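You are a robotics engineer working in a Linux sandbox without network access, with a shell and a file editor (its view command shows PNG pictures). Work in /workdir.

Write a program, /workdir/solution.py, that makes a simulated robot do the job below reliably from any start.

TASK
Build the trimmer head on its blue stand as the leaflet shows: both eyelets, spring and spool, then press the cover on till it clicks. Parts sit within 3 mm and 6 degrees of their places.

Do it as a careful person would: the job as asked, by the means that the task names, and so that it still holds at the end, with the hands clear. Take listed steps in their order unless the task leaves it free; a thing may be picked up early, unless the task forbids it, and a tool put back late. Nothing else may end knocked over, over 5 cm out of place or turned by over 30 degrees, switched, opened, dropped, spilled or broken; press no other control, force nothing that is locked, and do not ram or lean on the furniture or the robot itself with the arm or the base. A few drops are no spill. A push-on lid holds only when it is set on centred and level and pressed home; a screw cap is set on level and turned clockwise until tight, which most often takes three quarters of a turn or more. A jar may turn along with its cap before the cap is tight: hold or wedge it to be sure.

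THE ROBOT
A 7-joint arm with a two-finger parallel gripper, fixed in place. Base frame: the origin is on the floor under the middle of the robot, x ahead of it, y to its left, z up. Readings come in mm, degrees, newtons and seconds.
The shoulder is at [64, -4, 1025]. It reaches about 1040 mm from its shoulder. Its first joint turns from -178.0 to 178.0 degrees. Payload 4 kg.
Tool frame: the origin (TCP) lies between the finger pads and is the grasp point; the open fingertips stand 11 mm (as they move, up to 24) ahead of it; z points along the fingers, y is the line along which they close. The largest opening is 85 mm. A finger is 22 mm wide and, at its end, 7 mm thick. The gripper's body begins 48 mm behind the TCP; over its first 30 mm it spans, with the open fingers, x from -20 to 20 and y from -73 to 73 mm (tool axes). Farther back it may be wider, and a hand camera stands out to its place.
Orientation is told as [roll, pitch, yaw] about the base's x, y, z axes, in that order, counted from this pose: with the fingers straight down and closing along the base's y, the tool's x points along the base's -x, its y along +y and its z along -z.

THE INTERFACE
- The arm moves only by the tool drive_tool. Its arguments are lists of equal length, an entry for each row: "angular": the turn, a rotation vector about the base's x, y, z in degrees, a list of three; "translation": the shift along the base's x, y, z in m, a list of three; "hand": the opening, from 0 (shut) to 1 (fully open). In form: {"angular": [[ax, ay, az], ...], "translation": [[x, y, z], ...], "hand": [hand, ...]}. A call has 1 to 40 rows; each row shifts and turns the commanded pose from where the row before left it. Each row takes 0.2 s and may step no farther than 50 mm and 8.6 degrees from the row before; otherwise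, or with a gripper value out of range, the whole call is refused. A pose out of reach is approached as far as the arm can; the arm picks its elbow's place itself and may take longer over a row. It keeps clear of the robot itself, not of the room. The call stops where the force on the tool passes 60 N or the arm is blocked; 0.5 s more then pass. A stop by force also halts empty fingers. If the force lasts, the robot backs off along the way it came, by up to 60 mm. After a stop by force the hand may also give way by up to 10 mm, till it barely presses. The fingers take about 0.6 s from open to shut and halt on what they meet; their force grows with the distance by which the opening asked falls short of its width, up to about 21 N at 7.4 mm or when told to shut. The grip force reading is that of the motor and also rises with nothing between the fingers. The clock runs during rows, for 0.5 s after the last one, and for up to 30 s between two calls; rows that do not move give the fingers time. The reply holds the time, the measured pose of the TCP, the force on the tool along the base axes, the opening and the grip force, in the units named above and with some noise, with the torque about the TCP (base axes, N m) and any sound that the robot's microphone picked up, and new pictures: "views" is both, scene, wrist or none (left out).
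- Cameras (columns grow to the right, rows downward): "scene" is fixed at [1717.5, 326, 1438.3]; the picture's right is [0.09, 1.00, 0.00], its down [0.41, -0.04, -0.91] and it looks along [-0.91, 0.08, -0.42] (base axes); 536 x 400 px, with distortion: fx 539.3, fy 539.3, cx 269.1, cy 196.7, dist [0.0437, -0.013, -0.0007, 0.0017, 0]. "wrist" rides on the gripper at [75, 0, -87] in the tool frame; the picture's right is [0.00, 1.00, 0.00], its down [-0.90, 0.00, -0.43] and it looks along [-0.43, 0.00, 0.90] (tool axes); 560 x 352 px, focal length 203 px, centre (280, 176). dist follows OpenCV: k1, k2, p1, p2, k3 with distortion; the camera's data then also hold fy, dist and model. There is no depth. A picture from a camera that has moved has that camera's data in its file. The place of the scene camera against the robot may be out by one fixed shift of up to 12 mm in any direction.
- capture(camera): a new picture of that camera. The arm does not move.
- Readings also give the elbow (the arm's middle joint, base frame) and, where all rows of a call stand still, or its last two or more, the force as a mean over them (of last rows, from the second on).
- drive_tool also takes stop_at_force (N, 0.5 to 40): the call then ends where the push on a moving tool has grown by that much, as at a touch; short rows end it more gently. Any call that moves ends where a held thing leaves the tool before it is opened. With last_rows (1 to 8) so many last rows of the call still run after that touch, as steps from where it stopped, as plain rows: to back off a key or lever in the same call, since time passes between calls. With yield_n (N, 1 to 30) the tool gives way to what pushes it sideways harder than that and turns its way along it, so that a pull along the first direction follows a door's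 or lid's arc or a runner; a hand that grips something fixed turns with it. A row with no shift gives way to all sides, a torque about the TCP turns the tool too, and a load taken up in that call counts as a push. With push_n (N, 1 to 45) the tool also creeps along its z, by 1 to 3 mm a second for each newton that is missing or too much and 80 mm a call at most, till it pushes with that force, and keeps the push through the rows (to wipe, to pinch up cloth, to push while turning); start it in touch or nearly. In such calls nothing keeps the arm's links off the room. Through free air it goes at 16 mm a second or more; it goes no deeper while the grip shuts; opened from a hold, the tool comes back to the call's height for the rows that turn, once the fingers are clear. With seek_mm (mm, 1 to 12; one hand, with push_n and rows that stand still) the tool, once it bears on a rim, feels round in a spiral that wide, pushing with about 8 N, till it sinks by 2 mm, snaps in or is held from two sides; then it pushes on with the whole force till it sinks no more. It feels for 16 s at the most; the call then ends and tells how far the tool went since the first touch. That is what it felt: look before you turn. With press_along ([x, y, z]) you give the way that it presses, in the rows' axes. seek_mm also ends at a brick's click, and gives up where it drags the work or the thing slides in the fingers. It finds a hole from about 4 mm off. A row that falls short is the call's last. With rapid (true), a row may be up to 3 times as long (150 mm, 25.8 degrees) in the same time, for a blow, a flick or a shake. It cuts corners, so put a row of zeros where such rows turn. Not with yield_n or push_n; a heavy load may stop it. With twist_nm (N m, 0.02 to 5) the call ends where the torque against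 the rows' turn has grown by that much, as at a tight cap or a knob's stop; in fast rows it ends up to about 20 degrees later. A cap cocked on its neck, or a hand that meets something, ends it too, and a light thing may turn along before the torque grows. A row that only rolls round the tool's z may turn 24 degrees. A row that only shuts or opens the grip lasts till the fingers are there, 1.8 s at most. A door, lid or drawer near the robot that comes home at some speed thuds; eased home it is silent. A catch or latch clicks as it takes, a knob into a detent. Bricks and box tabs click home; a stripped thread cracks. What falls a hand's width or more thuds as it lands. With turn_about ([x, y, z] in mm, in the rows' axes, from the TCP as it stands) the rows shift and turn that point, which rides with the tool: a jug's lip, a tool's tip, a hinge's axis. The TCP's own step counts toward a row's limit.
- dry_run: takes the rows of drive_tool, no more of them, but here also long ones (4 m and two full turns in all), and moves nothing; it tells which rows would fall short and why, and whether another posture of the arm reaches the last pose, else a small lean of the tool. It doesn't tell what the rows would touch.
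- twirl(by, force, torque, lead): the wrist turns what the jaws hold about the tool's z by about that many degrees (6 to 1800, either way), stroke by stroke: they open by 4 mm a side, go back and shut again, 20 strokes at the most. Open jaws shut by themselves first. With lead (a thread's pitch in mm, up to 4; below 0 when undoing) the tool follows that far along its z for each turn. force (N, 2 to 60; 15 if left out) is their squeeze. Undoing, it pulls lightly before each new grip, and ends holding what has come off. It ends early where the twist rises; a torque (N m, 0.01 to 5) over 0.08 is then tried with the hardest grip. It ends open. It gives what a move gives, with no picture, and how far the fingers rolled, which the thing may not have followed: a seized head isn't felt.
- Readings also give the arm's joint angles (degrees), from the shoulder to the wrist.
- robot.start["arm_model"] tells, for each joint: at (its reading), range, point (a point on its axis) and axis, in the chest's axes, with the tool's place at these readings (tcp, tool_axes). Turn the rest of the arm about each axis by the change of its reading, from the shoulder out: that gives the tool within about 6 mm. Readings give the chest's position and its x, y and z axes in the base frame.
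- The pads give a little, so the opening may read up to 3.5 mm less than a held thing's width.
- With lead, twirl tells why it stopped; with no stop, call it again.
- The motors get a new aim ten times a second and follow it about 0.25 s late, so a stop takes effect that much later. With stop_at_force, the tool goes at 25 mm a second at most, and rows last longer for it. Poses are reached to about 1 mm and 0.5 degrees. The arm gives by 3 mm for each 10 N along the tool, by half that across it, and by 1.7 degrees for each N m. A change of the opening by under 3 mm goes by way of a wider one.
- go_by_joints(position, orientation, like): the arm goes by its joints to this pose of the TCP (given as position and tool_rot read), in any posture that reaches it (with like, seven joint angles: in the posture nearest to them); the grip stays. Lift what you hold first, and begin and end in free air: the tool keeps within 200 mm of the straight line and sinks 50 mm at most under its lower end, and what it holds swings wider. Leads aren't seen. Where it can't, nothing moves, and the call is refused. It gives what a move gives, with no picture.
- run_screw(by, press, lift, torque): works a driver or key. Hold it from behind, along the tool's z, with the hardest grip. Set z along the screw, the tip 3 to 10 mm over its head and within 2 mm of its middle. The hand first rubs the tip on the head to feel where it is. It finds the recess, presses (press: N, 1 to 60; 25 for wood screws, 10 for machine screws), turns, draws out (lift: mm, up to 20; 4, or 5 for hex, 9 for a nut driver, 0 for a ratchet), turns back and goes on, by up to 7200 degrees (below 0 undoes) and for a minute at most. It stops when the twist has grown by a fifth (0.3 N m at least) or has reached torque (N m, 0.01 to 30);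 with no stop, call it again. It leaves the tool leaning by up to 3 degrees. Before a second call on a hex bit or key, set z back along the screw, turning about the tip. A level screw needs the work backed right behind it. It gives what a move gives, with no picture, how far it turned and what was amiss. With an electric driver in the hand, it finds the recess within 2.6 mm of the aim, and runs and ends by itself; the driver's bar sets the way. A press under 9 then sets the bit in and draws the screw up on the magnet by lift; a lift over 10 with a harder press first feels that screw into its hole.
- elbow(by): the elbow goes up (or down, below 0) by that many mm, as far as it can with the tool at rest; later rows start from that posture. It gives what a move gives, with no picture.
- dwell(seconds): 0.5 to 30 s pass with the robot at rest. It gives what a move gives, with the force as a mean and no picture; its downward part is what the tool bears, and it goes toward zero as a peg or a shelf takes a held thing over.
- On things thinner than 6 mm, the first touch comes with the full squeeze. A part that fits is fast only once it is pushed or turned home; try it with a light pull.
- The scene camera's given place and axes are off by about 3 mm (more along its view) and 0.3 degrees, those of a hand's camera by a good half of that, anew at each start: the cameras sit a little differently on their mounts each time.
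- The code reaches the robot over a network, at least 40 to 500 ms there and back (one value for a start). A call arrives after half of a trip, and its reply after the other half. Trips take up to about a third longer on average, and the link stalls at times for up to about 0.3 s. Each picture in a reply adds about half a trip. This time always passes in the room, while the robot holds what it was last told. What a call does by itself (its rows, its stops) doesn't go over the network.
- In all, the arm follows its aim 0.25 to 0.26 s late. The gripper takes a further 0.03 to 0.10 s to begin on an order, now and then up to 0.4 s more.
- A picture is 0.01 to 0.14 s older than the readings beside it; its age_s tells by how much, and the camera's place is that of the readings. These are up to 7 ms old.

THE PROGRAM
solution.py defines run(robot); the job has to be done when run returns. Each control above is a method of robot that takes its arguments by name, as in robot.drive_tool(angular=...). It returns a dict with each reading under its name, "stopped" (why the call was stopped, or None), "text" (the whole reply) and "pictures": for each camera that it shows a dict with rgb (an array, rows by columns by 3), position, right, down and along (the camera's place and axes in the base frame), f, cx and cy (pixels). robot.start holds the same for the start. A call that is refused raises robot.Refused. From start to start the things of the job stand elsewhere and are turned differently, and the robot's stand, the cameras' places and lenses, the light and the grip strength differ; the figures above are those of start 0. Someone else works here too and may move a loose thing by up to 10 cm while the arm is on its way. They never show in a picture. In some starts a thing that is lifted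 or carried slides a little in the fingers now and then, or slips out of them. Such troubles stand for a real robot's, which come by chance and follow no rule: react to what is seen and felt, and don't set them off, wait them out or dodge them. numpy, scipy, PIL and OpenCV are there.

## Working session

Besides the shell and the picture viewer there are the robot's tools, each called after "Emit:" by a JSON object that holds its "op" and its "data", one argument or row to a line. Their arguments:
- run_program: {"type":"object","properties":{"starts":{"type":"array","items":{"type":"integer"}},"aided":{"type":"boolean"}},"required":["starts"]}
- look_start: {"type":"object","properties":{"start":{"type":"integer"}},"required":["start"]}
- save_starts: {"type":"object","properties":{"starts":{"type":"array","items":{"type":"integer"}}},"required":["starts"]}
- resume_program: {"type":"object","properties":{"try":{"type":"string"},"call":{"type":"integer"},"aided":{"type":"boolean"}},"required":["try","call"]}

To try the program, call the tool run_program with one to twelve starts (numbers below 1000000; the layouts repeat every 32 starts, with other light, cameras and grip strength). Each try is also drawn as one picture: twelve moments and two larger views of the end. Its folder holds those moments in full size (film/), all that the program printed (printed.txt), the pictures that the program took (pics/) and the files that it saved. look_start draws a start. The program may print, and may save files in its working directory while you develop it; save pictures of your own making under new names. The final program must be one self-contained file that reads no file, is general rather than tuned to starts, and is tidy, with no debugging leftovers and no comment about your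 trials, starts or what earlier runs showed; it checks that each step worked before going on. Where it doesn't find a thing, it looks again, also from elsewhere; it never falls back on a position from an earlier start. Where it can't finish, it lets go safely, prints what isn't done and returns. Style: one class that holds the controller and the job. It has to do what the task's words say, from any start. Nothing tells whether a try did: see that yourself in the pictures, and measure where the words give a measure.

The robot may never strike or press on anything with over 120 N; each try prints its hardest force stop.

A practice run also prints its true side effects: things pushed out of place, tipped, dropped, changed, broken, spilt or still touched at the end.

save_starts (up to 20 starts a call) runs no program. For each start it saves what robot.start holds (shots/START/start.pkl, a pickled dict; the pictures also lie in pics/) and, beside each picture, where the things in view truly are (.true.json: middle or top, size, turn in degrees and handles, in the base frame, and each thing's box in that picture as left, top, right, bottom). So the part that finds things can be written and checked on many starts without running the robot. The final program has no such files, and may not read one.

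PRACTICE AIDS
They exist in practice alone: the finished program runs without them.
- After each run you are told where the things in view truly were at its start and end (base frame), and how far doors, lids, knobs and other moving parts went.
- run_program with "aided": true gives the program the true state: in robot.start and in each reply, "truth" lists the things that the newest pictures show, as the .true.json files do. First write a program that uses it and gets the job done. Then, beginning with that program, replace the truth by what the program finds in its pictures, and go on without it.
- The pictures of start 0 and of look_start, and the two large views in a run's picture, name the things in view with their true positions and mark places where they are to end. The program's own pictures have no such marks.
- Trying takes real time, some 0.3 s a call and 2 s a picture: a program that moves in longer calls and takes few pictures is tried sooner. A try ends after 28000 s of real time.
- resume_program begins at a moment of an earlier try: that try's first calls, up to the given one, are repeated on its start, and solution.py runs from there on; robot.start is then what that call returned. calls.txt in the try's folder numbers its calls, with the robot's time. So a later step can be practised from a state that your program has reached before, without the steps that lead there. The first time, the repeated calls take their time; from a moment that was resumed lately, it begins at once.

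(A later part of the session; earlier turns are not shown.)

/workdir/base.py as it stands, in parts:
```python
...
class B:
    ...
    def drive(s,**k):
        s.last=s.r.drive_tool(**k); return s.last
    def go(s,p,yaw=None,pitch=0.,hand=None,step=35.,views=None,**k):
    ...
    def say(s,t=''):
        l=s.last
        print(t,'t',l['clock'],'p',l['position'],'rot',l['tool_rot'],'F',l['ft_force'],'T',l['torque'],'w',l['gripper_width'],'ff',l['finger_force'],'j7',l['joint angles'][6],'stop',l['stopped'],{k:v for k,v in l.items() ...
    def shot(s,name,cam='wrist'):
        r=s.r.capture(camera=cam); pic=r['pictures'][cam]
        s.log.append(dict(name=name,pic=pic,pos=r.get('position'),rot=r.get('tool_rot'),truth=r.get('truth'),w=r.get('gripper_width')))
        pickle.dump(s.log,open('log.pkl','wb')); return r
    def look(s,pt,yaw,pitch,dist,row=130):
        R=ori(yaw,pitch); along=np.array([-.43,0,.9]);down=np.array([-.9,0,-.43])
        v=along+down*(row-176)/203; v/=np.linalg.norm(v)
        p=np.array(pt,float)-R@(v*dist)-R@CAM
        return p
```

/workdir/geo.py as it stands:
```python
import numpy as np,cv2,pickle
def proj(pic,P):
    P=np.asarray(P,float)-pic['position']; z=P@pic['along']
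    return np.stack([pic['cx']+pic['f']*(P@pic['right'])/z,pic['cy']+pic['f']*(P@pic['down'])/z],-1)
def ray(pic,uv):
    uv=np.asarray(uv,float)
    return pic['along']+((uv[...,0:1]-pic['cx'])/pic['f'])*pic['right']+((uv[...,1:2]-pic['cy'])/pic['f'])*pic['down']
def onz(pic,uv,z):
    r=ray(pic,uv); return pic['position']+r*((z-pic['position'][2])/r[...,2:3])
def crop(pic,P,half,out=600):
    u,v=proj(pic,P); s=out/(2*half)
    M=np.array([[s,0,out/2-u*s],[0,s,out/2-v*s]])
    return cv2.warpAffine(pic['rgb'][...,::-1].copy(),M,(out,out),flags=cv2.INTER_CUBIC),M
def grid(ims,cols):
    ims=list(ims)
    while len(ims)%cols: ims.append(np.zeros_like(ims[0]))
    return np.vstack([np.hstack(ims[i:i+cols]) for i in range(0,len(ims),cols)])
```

View /workdir/v/a.png

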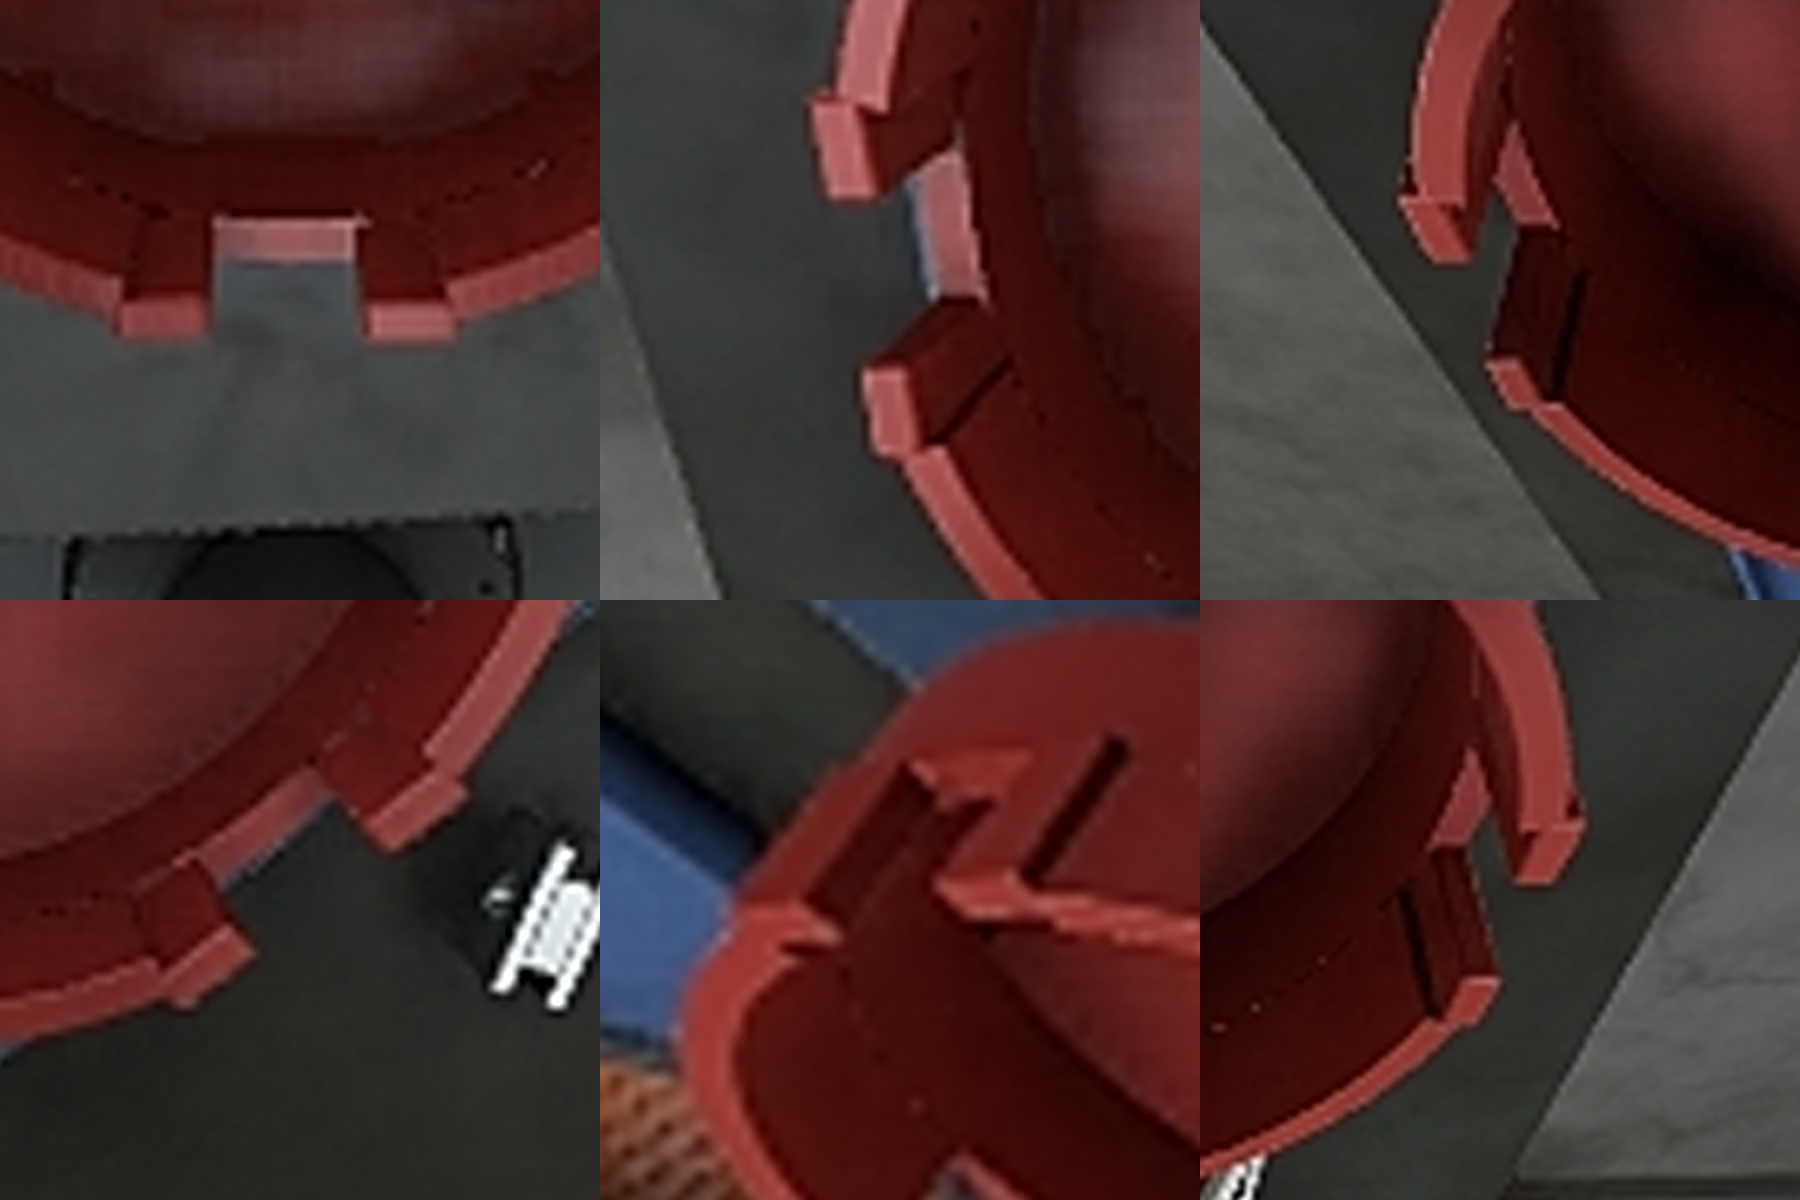

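```bash
cd /workdir; cat >> geo.py <<'E'
from scipy.spatial.transform import Rotation as Rot
from scipy.optimize import least_squares
from scipy.ndimage import map_coordinates, gaussian_filter
def calpic(pic,cal):
    """cal: shift (camera axes, mm) and turn (deg), focal scale"""
    A=np.stack([pic['right'],pic['down'],pic['along']],1); u,_,vt=np.linalg.svd(A); A=u@vt
    q=dict(pic); q['position']=pic['position']+A@cal[:3]; A=A@Rot.from_rotvec(np.radians(cal[3:6])).as_matrix()
    q['right'],q['down'],q['along']=A.T; q['cx']=pic['cx']-.5; q['cy']=pic['cy']-.5
    if len(cal)>6: q['f']=pic['f']*(1+cal[6]/100)
    return q
def seg(a,b,n):
    a=np.array(a,float);b=np.array(b,float);t=(np.arange(n)+1)/(n+1)
    return a+(b-a)*t[:,None],np.tile((b-a)/np.linalg.norm(b-a),(n,1))
def arc(r,z,a0,a1,n):
    a=np.radians(a0+(a1-a0)*(np.arange(n)+.5)/n)
    return np.stack([r*np.cos(a),r*np.sin(a),z+0*a],1),np.stack([-np.sin(a),np.cos(a),0*a],1)
def cat(L): return np.vstack([l[0] for l in L]),np.vstack([l[1] for l in L])
def measure(img,uv,n,w):
    s=np.arange(-w-1,w+1.01,.25); t=np.stack([n[:,1],-n[:,0]],1); prof=0
    for k in(-1,0,1):
        q=uv[:,None]+n[:,None]*s[None,:,None]+k*t[:,None]*.8
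        prof=prof+cv2.remap(img,q[...,0].astype('f4'),q[...,1].astype('f4'),cv2.INTER_CUBIC)/3
    g=np.linalg.norm(prof[:,4:]-prof[:,:-4],axis=2); ss=s[2:-2]
    k=np.argmax(g[:,1:-1]*np.exp(-.5*(ss[1:-1]/w)**2),1)+1;i=np.arange(len(k))
    for _ in range(2):
        k=np.clip(k+(g[i,k+1]>g[i,k])-(g[i,k-1]>g[i,k]).astype(int),1,g.shape[1]-2)
    a,b,c=g[i,k-1],g[i,k],g[i,k+1]
    ok=(b>=a)&(b>=c)&(b>5)
    return ss[k]+.25*np.clip((a-c)/(2*(a-2*b+c)-1e-6),-1,1),b,ok
def fitgeo(model,par,free,pics,cal,calfree,ws=(5,3,2,1.5,1.5),prior=None,vis=None,out=None,half=110):
    par=dict(par); cal=np.array(cal,float)
    imgs=[cv2.GaussianBlur(p['rgb'].astype('f4'),(0,0),.6) for p in pics]
    def unpack(x):
        q=dict(par); q.update(zip(free,x)); c=cal.copy(); c[calfree]=x[len(free):]; return q,c
    def world(q,cam):
        R=Rot.from_euler('xyz',[q.get('rx',0),q.get('ry',0),q['yaw']],degrees=True).as_matrix(); c=np.array([q['x'],q['y'],q['z']])
        P,T=model(q,R.T@(cam-c)); return P@R.T+c,T@R.T,P,R.T@(cam-c)
    x=np.r_[[par[k] for k in free],cal[calfree]]
    for w in ws:
        q,c=unpack(x);obs=[]
        for p,im in zip(pics,imgs):
            pc=calpic(p,c);P,T,Pl,cl=world(q,pc['position'])
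            uv=proj(pc,P);t=proj(pc,P+.1*T)-uv;t/=np.linalg.norm(t,axis=1)[:,None];n=np.stack([-t[:,1],t[:,0]],1)
            d,g,ok=measure(im,uv,n,w); ok&=(uv>4).all(1)&(uv[:,0]<555)&(uv[:,1]<300)&~((uv[:,1]>200)&(abs(uv[:,0]-280)>68))
            if vis is not None: ok&=vis(q,Pl,cl)
            obs.append((uv+n*d[:,None],n,ok))
        def res(x):
            q,c=unpack(x);r=[]
            for p,(m,n,ok) in zip(pics,obs):
                pc=calpic(p,c);r.append(((proj(pc,world(q,pc['position'])[0])-m)*n).sum(1)[ok])
            return np.concatenate(r+[c[calfree]*np.array([.1,.1,.1,1,1,1,.3])[calfree]])
        S=least_squares(res,x,loss='cauchy',f_scale=.3*w/1.5);x=S.x
    q,c=unpack(x);r=res(x);sd=np.sqrt(np.diag(np.linalg.pinv(S.jac.T@S.jac)))*.3
    print('n',len(r),'mad',np.median(abs(r)).round(3),{k:'%.2f±%.2f'%(q[k],s) for k,s in zip(free,sd)},'cal',c.round(2),sd[len(free):].round(2))
    if out:
        ims=[]
        for p,(m,n,ok) in zip(pics,obs):
            pc=calpic(p,c);im,M=crop(pc,[q['x'],q['y'],q['z']],half)
            for u,o in zip(proj(pc,world(q,pc['position'])[0])@M[:,:2].T+M[:,2],ok):
                if o: cv2.circle(im,tuple(np.round(u).astype(int).tolist()),1,(0,255,0),-1)
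            ims.append(im)
        cv2.imwrite(out,grid(ims,3))
    return q,c
E
cat > g_house.py <<'E'
from geo import *
L=pickle.load(open('runs/003_start2/log.pkl','rb'))
def house(q,cam):
    E=[]
    for sx in(1,-1):
      for sy in(1,-1):
        e=[arc(q['Ro'],0,17,74,20),arc(q['Ri'],0,17,74,20)]
        a=np.radians(q['an']);b=np.radians(q['an2'])
        e.append(seg([q['Ri']*np.cos(a),q['Ri']*np.sin(a),0],[q['Ro']*np.cos(b),q['Ro']*np.sin(b),0],3))
        xi,xo,ya,yb=q['xi'],q['xo'],q['ya'],q['yb'];z=q['zp']
        e+=[seg([xi,ya,z],[xi,yb-1,z],4),seg([xo,ya,z],[xo,yb,z],4),seg([xi,ya,z],[xo,ya,z],3)]
        e+=[seg([xi,ya,-4],[xi,ya,-14],3)]
        e+=[arc(q['Ro2'],q['zs'],0,5,3),arc(q['Ri2'],q['zs'],0,5,3),arc(q['Ro'],q['zn'],80,90,4),arc(q['Ri'],q['zn'],80,90,4)]
        e+=[arc(q['Rf'],q['zf'],0,90,12)]
        P,T=cat(e);E.append((P*[sx,sy,1],T*[sx,sy,1]))
    return cat(E)
def solid(q,P):
    r=np.hypot(P[...,0],P[...,1]);z=P[...,2];ax,ay=abs(P[...,0]),abs(P[...,1]);an=np.degrees(np.arctan2(ay,ax))
    top=np.where(ay<q['ya'],q['zs'],np.where(an>q['an'],q['zn'],0))
    return ((r>q['Ri']+.4)&(r<q['Ro']-.4)&(z<top-.4))|((r<7)&(z<15))
def vis(q,P,cam):
    d=cam-P;d/=np.linalg.norm(d,axis=1)[:,None]
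    return ~solid(q,P[:,None]+d[:,None]*np.arange(1,100,.7)[None,:,None]).any(1)
if __name__=='__main__':
    par=dict(x=454,y=398,z=882,yaw=-139,Ro=54,Ri=50,an=77,an2=77,xi=50.5,xo=54.5,ya=6.5,yb=13,zp=0,zs=-18,zn=-12,Ro2=54,Ri2=50,zf=-32,Rf=50)
    pics=[L[i]['pic'] for i in(3,4,5,6,7,8)]
    q,c=fitgeo(house,par,['x','y','z','yaw'],pics,np.zeros(7),[0,1,2],ws=(8,6,4,3),vis=vis)
    q,c=fitgeo(house,q,[k for k in par if k not in('yb',)],pics,c,[0,1,2,3,4,5,6],ws=(4,4,3,3,2,1.5,1.5),vis=vis,out='v/a.png')
E
python3 g_house.py
```

```text
n 1575 mad 0.392 {'x': '452.46±0.01', 'y': '398.21±0.01', 'z': '881.78±0.04', 'yaw': '-139.13±0.04'} cal [-0.21  0.71 -1.12  0.    0.    0.    0.  ] [0.01 0.03 0.03]
n 1678 mad 0.185 {'x': '452.48±0.01', 'y': '398.21±0.01', 'z': '881.94±0.05', 'yaw': '-139.02±0.06', 'Ro': '54.28±0.05', 'Ri': '50.43±0.04', 'an': '76.36±0.11', 'an2': '76.38±0.09', 'xi': '50.56±0.06', 'xo': '54.19±0.06', 'ya': '6.60±0.05', 'zp': '-0.00±0.08', 'zs': '-17.72±0.31', 'zn': '-17.89±0.07', 'Ro2': '54.28±0.16', 'Ri2': '50.14±0.13', 'zf': '-36.95±0.14', 'Rf': '50.25±0.06'} cal [ 0.09  1.04 -2.35  0.02 -0.05 -0.18  0.4 ] [0.11 0.11 0.27 0.04 0.05 0.04 0.19]
```

View /workdir/v/a.png

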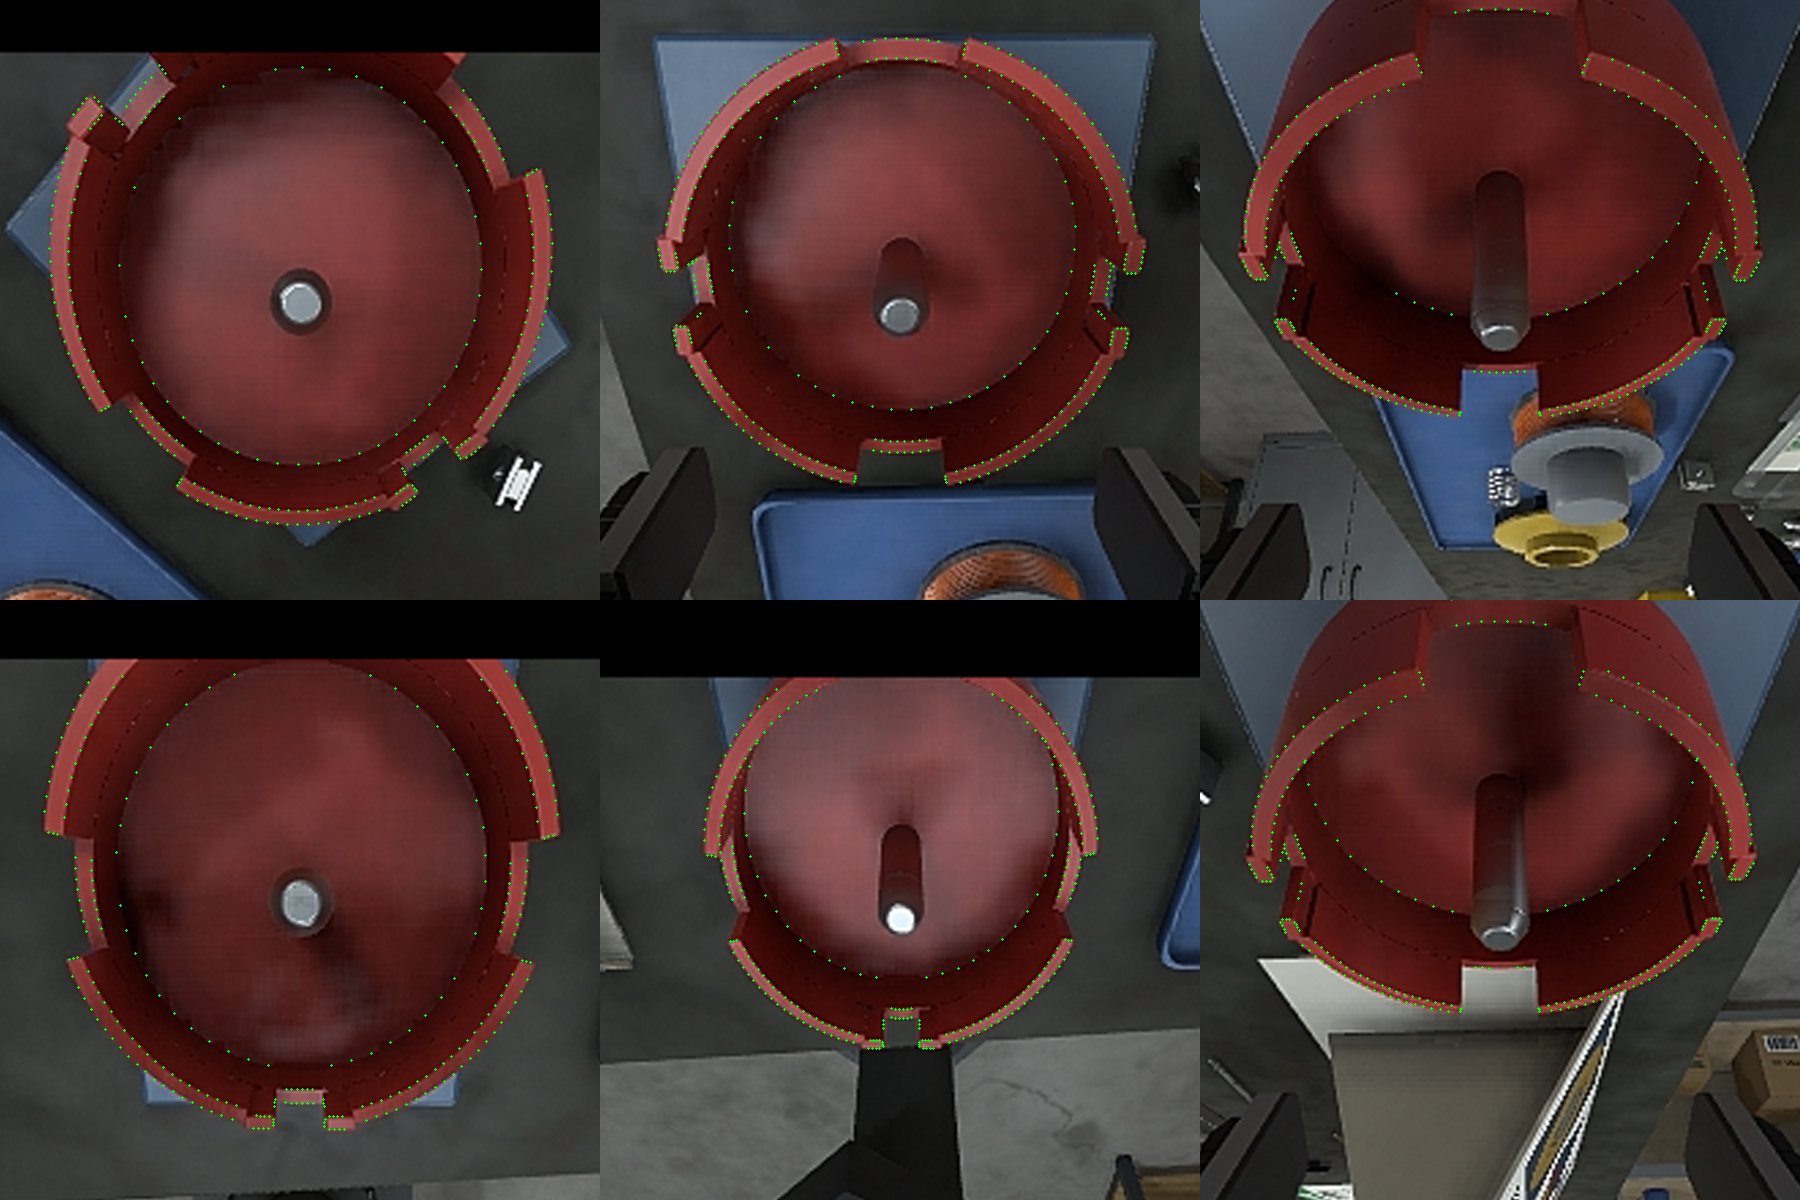

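```bash
cd /workdir; cat base.py > solution.py; cat >> solution.py <<'E'
def run(robot):
    b=B(robot)
    def still(n=1,**k): b.drive(angular=[[0,0,0]]*n,translation=[[0,0,0]]*n,hand=[b.hand]*n,**k)
    def mv(d,a=(0,0,0)): b.drive(angular=[list(a)],translation=[[x/1000 for x in d]],hand=[b.hand])
    def pr(t): print(t,b.last['clock'],b.last['position'],b.last['tool_rot'])
    c=np.array([454,398,882.])
    p=b.look(c,-49,0,140,120); b.go([p[0],p[1],1000],-49); b.go(p,-49); print(p); pr('go')
    for i in range(3): still(); pr('still')
    for i in range(3): b.last=robot.dwell(seconds=.5); pr('dwell')
    for d in ([.3,0,0],[.3,0,0],[.3,0,0],[-.3,0,0],[-.3,0,0],[-.3,0,0],[0,1,0],[0,-1,0],[0,0,1],[0,0,-1],[5,0,0],[-5,0,0],[0,0,-10],[0,0,10]): mv(d); pr(str(d))
    for a in ([.3,0,0],[-.3,0,0],[0,.3,0],[0,-.3,0],[0,0,.3],[0,0,-.3]): mv([0,0,0],a); pr('a'+str(a))
    for yaw in (0,-49,-94,-139,-184,-229,-274):
        for dist,row in((140,120),(200,150)):
            p=b.look(c,yaw,0,dist,row)
            if dist==140 : b.go([p[0],p[1],p[2]+30],yaw)
            b.go(p,yaw); pr('v'); still(2); pr('  '+str(p.round(1))); b.shot('h%d_%d'%(yaw,dist))
    for w in (.7,.45,.25,.12,0):
        b.hand=w; still(3); b.say('w'); b.shot('w%.2f'%w)
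E
```

```text
(no output)
```

Emit:
{"op": "run_program", "data": {
  "starts": [2],
  "aided": true
}}

```text
start 2: the program ran to its end; ended at 82 s after 87 calls; force stops 0; side effects: none; picture: runs/005_start2/film.png
truly, at the start (base frame, mm): trimmer head stand middle [454.0, 398.0, 846.0], turned -139.0 degrees; line eyelet middle [520.0, 481.0, 809.0], turned 75.0 degrees; line eyelet middle [728.0, 293.0, 809.0], turned -66.0 degrees; feed spring middle [630.0, 201.0, 815.0], turned 71.0 degrees; line spool middle [612.0, 290.0, 835.0], turned -47.0 degrees; head cover middle [720.0, 170.0, 824.0], turned -47.0 degrees; trimmer head leaflet middle [245.0, 668.0, 933.0], turned -47.0 degrees; blue head parts tray middle [649.0, 214.0, 810.0], turned -47.0 degrees
truly, at the end (base frame, mm): trimmer head stand middle [454.0, 398.0, 846.0], turned -139.0 degrees; line eyelet middle [520.0, 481.0, 809.0], turned 75.0 degrees; line eyelet middle [728.0, 293.0, 809.0], turned -66.0 degrees; feed spring middle [630.0, 201.0, 815.0], turned 71.0 degrees; line spool middle [612.0, 290.0, 835.0], turned -47.0 degrees; head cover middle [720.0, 170.0, 824.0], turned -47.0 degrees; filing kit lid middle [728.0, 441.0, 826.0], turned to -0.0 degrees (shut 0.0, open 120.0); file handle middle [714.0, 486.0, 814.0], turned -48.0 degrees; filing kit pack middle [728.0, 442.0, 808.0], turned -47.0 degrees; blue head parts tray middle [649.0, 214.0, 810.0], turned -47.0 degrees; trimmer head leaflet middle [245.0, 668.0, 933.0], turned -47.0 degrees; round file middle [765.0, 465.0, 812.0], turned 133.0 degrees; round file middle [770.0, 471.0, 812.0], turned 133.0 degrees; depth gauge middle [767.0, 393.0, 805.0], turned -45.0 degrees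; flat file middle [780.0, 472.0, 817.0], turned -47.0 degrees; left guide roller middle [780.0, 421.0, 809.0], turned to -36000.0 degrees (shut -36000.0, open 36000.0)
truly, parts that move: filing kit lid turns from 0 (shut) to 120 (open) degrees: -0 at the start, -0 to -0 on the way, -0 at the end; left guide roller turns from -36000 (shut) to 36000 (open) degrees: -36000 at the start, -36000 to -36000 on the way, -36000 at the end
 0.3, 0] 24.2 [487.0, 358.5, 934.1] [0.2, 0.1, -48.9]
a[0, -0.3, 0] 25.1 [487.0, 358.5, 934.1] [0.2, 0.1, -48.9]
a[0, 0, 0.3] 26.0 [487.0, 358.5, 934.1] [0.2, 0.1, -48.9]
a[0, 0, -0.3] 26.9 [487.0, 358.5, 934.1] [0.2, 0.1, -48.9]
v 29.9 [502.2, 397.0, 933.0] [0.1, -0.1, 0.0]
  [504.4 398.  932.8] 31.0 [502.1, 397.0, 932.5] [0.1, 0.0, 0.0]
v 32.5 [465.8, 398.8, 985.2] [-0.2, 0.0, 0.0]
  [466.4 398.  985. ] 33.6 [466.5, 398.8, 984.7] [-0.2, 0.1, 0.0]
v 36.9 [486.1, 358.8, 932.9] [0.3, 0.1, -49.0]
  [487.1 360.  932.8] 38.0 [486.3, 358.9, 933.1] [0.4, 0.1, -49.0]
v 39.5 [463.1, 389.1, 986.0] [-0.2, 0.0, -49.0]
  [462.1 388.6 985. ] 40.5 [463.2, 389.1, 985.8] [-0.3, 0.0, -49.0]
v 43.5 [449.9, 347.8, 934.4] [0.1, -0.1, -93.7]
  [450.5 347.7 932.8] 44.6 [449.7, 347.8, 934.4] [0.1, 0.0, -93.7]
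v 45.9 [453.3, 386.6, 983.3] [0.1, -0.1, -94.2]
  [453.1 385.6 985. ] 47.0 [453.4, 386.5, 983.3] [0.1, 0.0, -94.2]
v 50.3 [416.6, 364.3, 931.0] [-0.2, 0.0, -139.1]
  [416.  364.9 932.8] 51.4 [416.7, 364.3, 931.3] [-0.2, 0.0, -139.1]
v 52.7 [444.6, 389.2, 984.1] [0.3, -0.4, -139.1]
  [444.6 389.9 985. ] 53.8 [444.4, 389.5, 984.7] [0.2, -0.3, -139.1]
v 56.8 [402.9, 400.6, 933.4] [0.0, 0.1, 176.2]
  [403.7 401.5 932.8] 57.8 [402.5, 400.9, 933.1] [0.1, 0.1, 176.3]
v 59.1 [442.2, 400.8, 984.5] [0.0, 0.1, 175.9]
  [441.6 398.9 985. ] 60.2 [442.3, 400.7, 984.5] [0.1, 0.1, 175.9]
v 63.2 [423.1, 435.7, 932.6] [0.1, -0.2, 131.0]
  [420.9 436.  932.8] 64.2 [422.8, 435.5, 932.2] [0.1, -0.1, 131.0]
v 65.6 [444.1, 408.4, 984.8] [0.1, -0.2, 131.0]
  [445.9 407.4 985. ] 66.7 [444.2, 408.3, 984.7] [0.1, -0.1, 131.0]
v 69.8 [458.3, 448.0, 933.6] [0.0, -0.2, 86.2]
  [457.5 448.3 932.8] 70.9 [458.2, 448.2, 933.3] [0.0, -0.2, 86.2]
v 72.2 [454.5, 411.3, 986.9] [-0.1, -0.4, 85.7]
  [454.9 410.4 985. ] 73.3 [454.9, 411.3, 986.5] [0.0, -0.2, 85.7]
w t 75.0 p [454.9, 411.3, 986.5] rot [0.0, -0.2, 85.7] F [0.6, -0.5, 0.0] T [0.0, -0.02, -0.01] w 60.2 ff 0.0 j7 -114.0 stop None {}
w t 76.8 p [454.9, 411.3, 986.5] rot [0.0, -0.2, 85.7] F [0.2, 0.2, 0.6] T [-0.03, -0.02, 0.01] w 38.8 ff 0.1 j7 -114.0 stop None {}
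w t 78.5 p [454.9, 411.3, 986.5] rot [0.0, -0.2, 85.7] F [0.4, -0.4, 0.4] T [0.01, 0.01, -0.01] w 21.2 ff 0.0 j7 -114.0 stop None {}
w t 80.2 p [454.9, 411.3, 986.5] rot [0.0, -0.2, 85.7] F [0.4, -0.9, 0.9] T [0.0, 0.02, 0.02] w 9.9 ff 0.0 j7 -114.0 stop None {}
w t 82.0 p [454.9, 411.3, 986.5] rot [0.0, -0.2, 85.7] F [-0.3, 0.4, 0.2] T [0.0, -0.03, -0.03] w 0.2 ff 22.7 j7 -114.0 stop None {}
```

```bash
cd /workdir; head -29 runs/005_start2/printed.txt | cut -c1-150; cat > t.py <<'E'
from g_house import *
L=pickle.load(open('runs/005_start2/log.pkl','rb'))
par=dict(x=453,y=398,z=882,yaw=-139,Ro=54.2,Ri=50.3,an=76.4,an2=76.4,xi=50.5,xo=54.2,ya=6.5,yb=13,zp=0,zs=-18,zn=-18,Ro2=54.2,Ri2=50.2,zf=-37,Rf=50.2)
pics=[l['pic'] for l in L[:14]]
q,c=fitgeo(house,par,['x','y','z','yaw'],pics,np.zeros(7),[0,1,2],ws=(6,4,3),vis=vis)
q,c=fitgeo(house,q,[k for k in par if k not in('yb',)],pics,c,[0,1,2,3,4,5],ws=(3,2,1.5,1.5),vis=vis)
for p in pics:
    fitgeo(house,q,['x','y','z','yaw'],[p],c,[],ws=(2,1.5),vis=vis)
E
python3 t.py
```

```text
[487.07319423 359.95364223 932.82389576]
go 3.1 [487.8, 359.0, 932.6] [0.2, 0.1, -49.0]
still 4.0 [487.6, 359.5, 932.4] [0.2, 0.1, -48.9]
still 4.8 [487.6, 359.5, 932.5] [0.2, 0.1, -48.9]
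still 5.7 [487.6, 359.5, 932.5] [0.2, 0.1, -48.9]
dwell 6.9 [487.6, 359.5, 932.4] [0.2, 0.1, -48.9]
dwell 8.0 [487.6, 359.5, 932.5] [0.2, 0.1, -48.9]
dwell 9.2 [487.6, 359.5, 932.4] [0.2, 0.1, -48.9]
[0.3, 0, 0] 10.0 [487.6, 359.5, 932.5] [0.2, 0.1, -48.9]
[0.3, 0, 0] 10.9 [488.7, 359.4, 933.6] [0.2, 0.1, -48.9]
[0.3, 0, 0] 11.8 [488.6, 359.5, 933.5] [0.2, 0.1, -48.9]
[-0.3, 0, 0] 12.7 [488.6, 359.5, 933.6] [0.2, 0.1, -48.9]
[-0.3, 0, 0] 13.5 [488.6, 359.5, 933.6] [0.2, 0.1, -48.9]
[-0.3, 0, 0] 14.4 [487.5, 359.4, 933.5] [0.2, 0.1, -48.9]
[0, 1, 0] 15.3 [487.4, 360.2, 932.4] [0.2, 0.1, -48.9]
[0, -1, 0] 16.1 [487.8, 358.2, 932.7] [0.2, 0.1, -48.9]
[0, 0, 1] 17.0 [488.1, 358.6, 933.7] [0.2, 0.1, -48.9]
[0, 0, -1] 17.9 [488.0, 358.5, 933.7] [0.2, 0.1, -48.9]
[5, 0, 0] 18.9 [492.0, 358.5, 933.2] [0.2, 0.1, -48.9]
[-5, 0, 0] 19.9 [487.0, 358.8, 934.4] [0.3, 0.1, -48.9]
[0, 0, -10] 20.8 [486.5, 358.1, 923.0] [0.2, 0.1, -48.9]
[0, 0, 10] 21.6 [486.3, 358.2, 934.5] [0.3, 0.1, -48.9]
a[0.3, 0, 0] 22.5 [487.0, 358.5, 932.9] [0.4, 0.5, -48.9]
a[-0.3, 0, 0] 23.4 [487.2, 358.7, 934.3] [0.3, 0.1, -48.9]
a[0, 0.3, 0] 24.2 [487.0, 358.5, 934.1] [0.2, 0.1, -48.9]
a[0, -0.3, 0] 25.1 [487.0, 358.5, 934.1] [0.2, 0.1, -48.9]
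a[0, 0, 0.3] 26.0 [487.0, 358.5, 934.1] [0.2, 0.1, -48.9]
a[0, 0, -0.3] 26.9 [487.0, 358.5, 934.1] [0.2, 0.1, -48.9]
v 29.9 [502.2, 397.0, 933.0] [0.1, -0.1, 0.0]
n 4482 mad 0.193 {'x': '452.44±0.01', 'y': '398.09±0.01', 'z': '883.34±1.63', 'yaw': '-139.23±0.02'} cal [-0.26  1.47 -3.01  0.    0.    0.    0.  ] [0.01 0.7  1.47]
n 4471 mad 0.139 {'x': '452.45±0.01', 'y': '398.09±0.01', 'z': '885.89±2.06', 'yaw': '-139.46±0.05', 'Ro': '53.86±0.03', 'Ri': '50.07±0.03', 'an': '76.38±0.08', 'an2': '76.38±0.07', 'xi': '50.23±0.04', 'xo': '53.71±0.04', 'ya': '6.76±0.03', 'zp': '-0.01±0.09', 'zs': '-17.91±0.14', 'zn': '-17.88±0.07', 'Ro2': '54.05±0.06', 'Ri2': '49.87±0.05', 'zf': '-37.06±0.17', 'Rf': '50.03±0.06'} cal [ 0.    2.67 -4.49  0.09 -0.14  0.21  0.  ] [0.07 0.89 1.86 0.02 0.02 0.05]
n 326 mad 0.128 {'x': '452.45±0.02', 'y': '398.10±0.02', 'z': '885.90±0.05', 'yaw': '-139.49±0.06'} cal [ 0.    2.67 -4.49  0.09 -0.14  0.21  0.  ] []
n 318 mad 0.111 {'x': '452.45±0.04', 'y': '398.12±0.03', 'z': '885.64±0.09', 'yaw': '-139.40±0.10'} cal [ 0.    2.67 -4.49  0.09 -0.14  0.21  0.  ] []
n 322 mad 0.115 {'x': '452.45±0.02', 'y': '398.13±0.02', 'z': '885.99±0.05', 'yaw': '-139.46±0.05'} cal [ 0.    2.67 -4.49  0.09 -0.14  0.21  0.  ] []
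n 301 mad 0.094 {'x': '452.54±0.04', 'y': '398.12±0.04', 'z': '886.08±0.09', 'yaw': '-139.41±0.09'} cal [ 0.    2.67 -4.49  0.09 -0.14  0.21  0.  ] []
n 325 mad 0.122 {'x': '452.51±0.02', 'y': '397.93±0.02', 'z': '885.88±0.05', 'yaw': '-139.45±0.06'} cal [ 0.    2.67 -4.49  0.09 -0.14  0.21  0.  ] []
n 316 mad 0.121 {'x': '452.17±0.03', 'y': '398.19±0.05', 'z': '885.93±0.09', 'yaw': '-139.40±0.08'} cal [ 0.    2.67 -4.49  0.09 -0.14  0.21  0.  ] []
n 329 mad 0.095 {'x': '452.45±0.02', 'y': '398.23±0.02', 'z': '885.92±0.04', 'yaw': '-139.42±0.06'} cal [ 0.    2.67 -4.49  0.09 -0.14  0.21  0.  ] []
n 319 mad 0.093 {'x': '452.52±0.04', 'y': '398.25±0.04', 'z': '885.91±0.09', 'yaw': '-139.60±0.09'} cal [ 0.    2.67 -4.49  0.09 -0.14  0.21  0.  ] []
n 323 mad 0.133 {'x': '452.37±0.02', 'y': '398.11±0.02', 'z': '885.75±0.05', 'yaw': '-139.46±0.06'} cal [ 0.    2.67 -4.49  0.09 -0.14  0.21  0.  ] []
n 318 mad 0.09 {'x': '452.36±0.04', 'y': '397.96±0.03', 'z': '885.88±0.09', 'yaw': '-139.51±0.08'} cal [ 0.    2.67 -4.49  0.09 -0.14  0.21  0.  ] []
n 328 mad 0.099 {'x': '452.55±0.02', 'y': '397.98±0.02', 'z': '885.80±0.04', 'yaw': '-139.48±0.06'} cal [ 0.    2.67 -4.49  0.09 -0.14  0.21  0.  ] []
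n 308 mad 0.098 {'x': '452.34±0.04', 'y': '397.99±0.04', 'z': '885.86±0.09', 'yaw': '-139.48±0.11'} cal [ 0.    2.67 -4.49  0.09 -0.14  0.21  0.  ] []
n 325 mad 0.111 {'x': '452.44±0.02', 'y': '398.14±0.02', 'z': '885.97±0.05', 'yaw': '-139.42±0.07'} cal [ 0.    2.67 -4.49  0.09 -0.14  0.21  0.  ] []
n 314 mad 0.087 {'x': '452.53±0.03', 'y': '398.09±0.04', 'z': '886.10±0.09', 'yaw': '-139.38±0.09'} cal [ 0.    2.67 -4.49  0.09 -0.14  0.21  0.  ] []
```

```bash
cd /workdir; python3 - <<'E'
from geo import *
L=pickle.load(open('runs/005_start2/log.pkl','rb'))
ims=[cv2.convertScaleAbs(((l['pic']['rgb'][...,::-1]/255.)**.55*255).astype('f4')) for l in L[13:]]
cv2.imwrite('v/a.png',grid(ims,3))
E
cat > g_parts.py <<'E'
from geo import *
L=pickle.load(open('runs/004_start8/log.pkl','rb'))
def cover(q,cam):
    return cat([arc(q['R'],q['zd'],0,360,70),arc(q['Rc'],0,0,360,40),arc(q['Rh'],0,0,360,40)])
def vc(q,P,cam):
    d=cam-P;t=(-P[:,2])/d[:,2];X=P+d*t[:,None]
    return (P[:,2]>-1)|(np.hypot(X[:,0],X[:,1])>q['Rc']+3)
par=dict(x=749,y=-10,z=836,yaw=0,rx=0,ry=0,R=55,zd=-14,Rc=27,Rh=21.5)
pics=[L[i]['pic'] for i in(0,1,2,3,4,5)]
q,c=fitgeo(cover,par,['x','y','z','R','zd','Rc','Rh','rx','ry'],pics,np.zeros(7),[0,1,2,3,4,5],ws=(5,5,4,3,2,1.5),vis=vc,out='v/b.png')
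def spool(q,cam):
    return cat([arc(q['R'],q['zd'],0,360,70),arc(q['Rk'],0,0,360,40)])
def vs(q,P,cam):
    d=cam-P;t=(-P[:,2])/d[:,2];X=P+d*t[:,None]
    return (P[:,2]>-1)|(np.hypot(X[:,0],X[:,1])>q['Rk']+5)
par=dict(x=578,y=228,z=865,yaw=0,R=42,zd=-28,Rk=19)
q,c=fitgeo(spool,par,['x','y','z','R','zd','Rk'],[L[i]['pic'] for i in(10,11,12)],c,[],ws=(6,5,4,3,2,1.5),vis=vs,out='v/c.png')
def eye(q,cam):
    E=[]
    for sx in(1,-1):
      for sy in(1,-1):
        a,b,l,w=q['a'],q['b'],q['l'],q['w']
        P,T=cat([seg([a,0,0],[a,l,0],6),seg([b,w,0],[b,l,0],3),seg([b,l,0],[a,l,0],1),seg([0,w,0],[b,w,0],2)]);E.append((P*[sx,sy,1],T*[sx,sy,1]))
    return cat(E)
par=dict(x=645.5,y=199,z=822,yaw=118,a=5,b=2.5,l=10,w=6)
q,c=fitgeo(eye,par,['x','y','z','yaw'],[L[i]['pic'] for i in(12,14,15,16)],c,[],ws=(3,3,2))
q,c=fitgeo(eye,q,list(par),[L[i]['pic'] for i in(12,14,15,16)],c,[],ws=(2,1.5,1.5),out='v/d.png',half=40)
E
python3 g_parts.py; python3 -c "
import cv2,numpy as np
cv2.imwrite('v/b.png',cv2.resize(np.vstack([cv2.imread('v/b.png')[:600],cv2.imread('v/c.png'),cv2.imread('v/d.png')[:600]]),None,fx=.8,fy=.8,interpolation=cv2.INTER_AREA))"
```

```text
n 848 mad 0.117 {'x': '749.74±0.03', 'y': '-8.97±0.03', 'z': '835.19±0.09', 'R': '55.19±0.07', 'zd': '-17.82±0.10', 'Rc': '28.03±0.04', 'Rh': '22.80±0.04', 'rx': '-0.17±0.06', 'ry': '0.28±0.05'} cal [-0.04 -0.52 -1.54 -0.02  0.05  0.06  0.  ] [0.1  0.1  0.17 0.03 0.05 0.06]
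n 283 mad 0.156 {'x': '578.96±0.03', 'y': '229.17±0.03', 'z': '864.15±0.07', 'R': '41.88±0.02', 'zd': '-28.42±0.09', 'Rk': '20.00±0.04'} cal [-0.04 -0.52 -1.54 -0.02  0.05  0.06  0.  ] []
n 191 mad 0.397 {'x': '646.91±0.04', 'y': '199.26±0.03', 'z': '820.15±0.07', 'yaw': '118.41±0.19'} cal [-0.04 -0.52 -1.54 -0.02  0.05  0.06  0.  ] []
n 189 mad 0.364 {'x': '646.86±0.04', 'y': '199.25±0.03', 'z': '820.26±0.09', 'yaw': '118.26±0.20', 'a': '4.90±0.03', 'b': '2.52±0.05', 'l': '9.96±0.06', 'w': '6.04±0.04'} cal [-0.04 -0.52 -1.54 -0.02  0.05  0.06  0.  ] []
```

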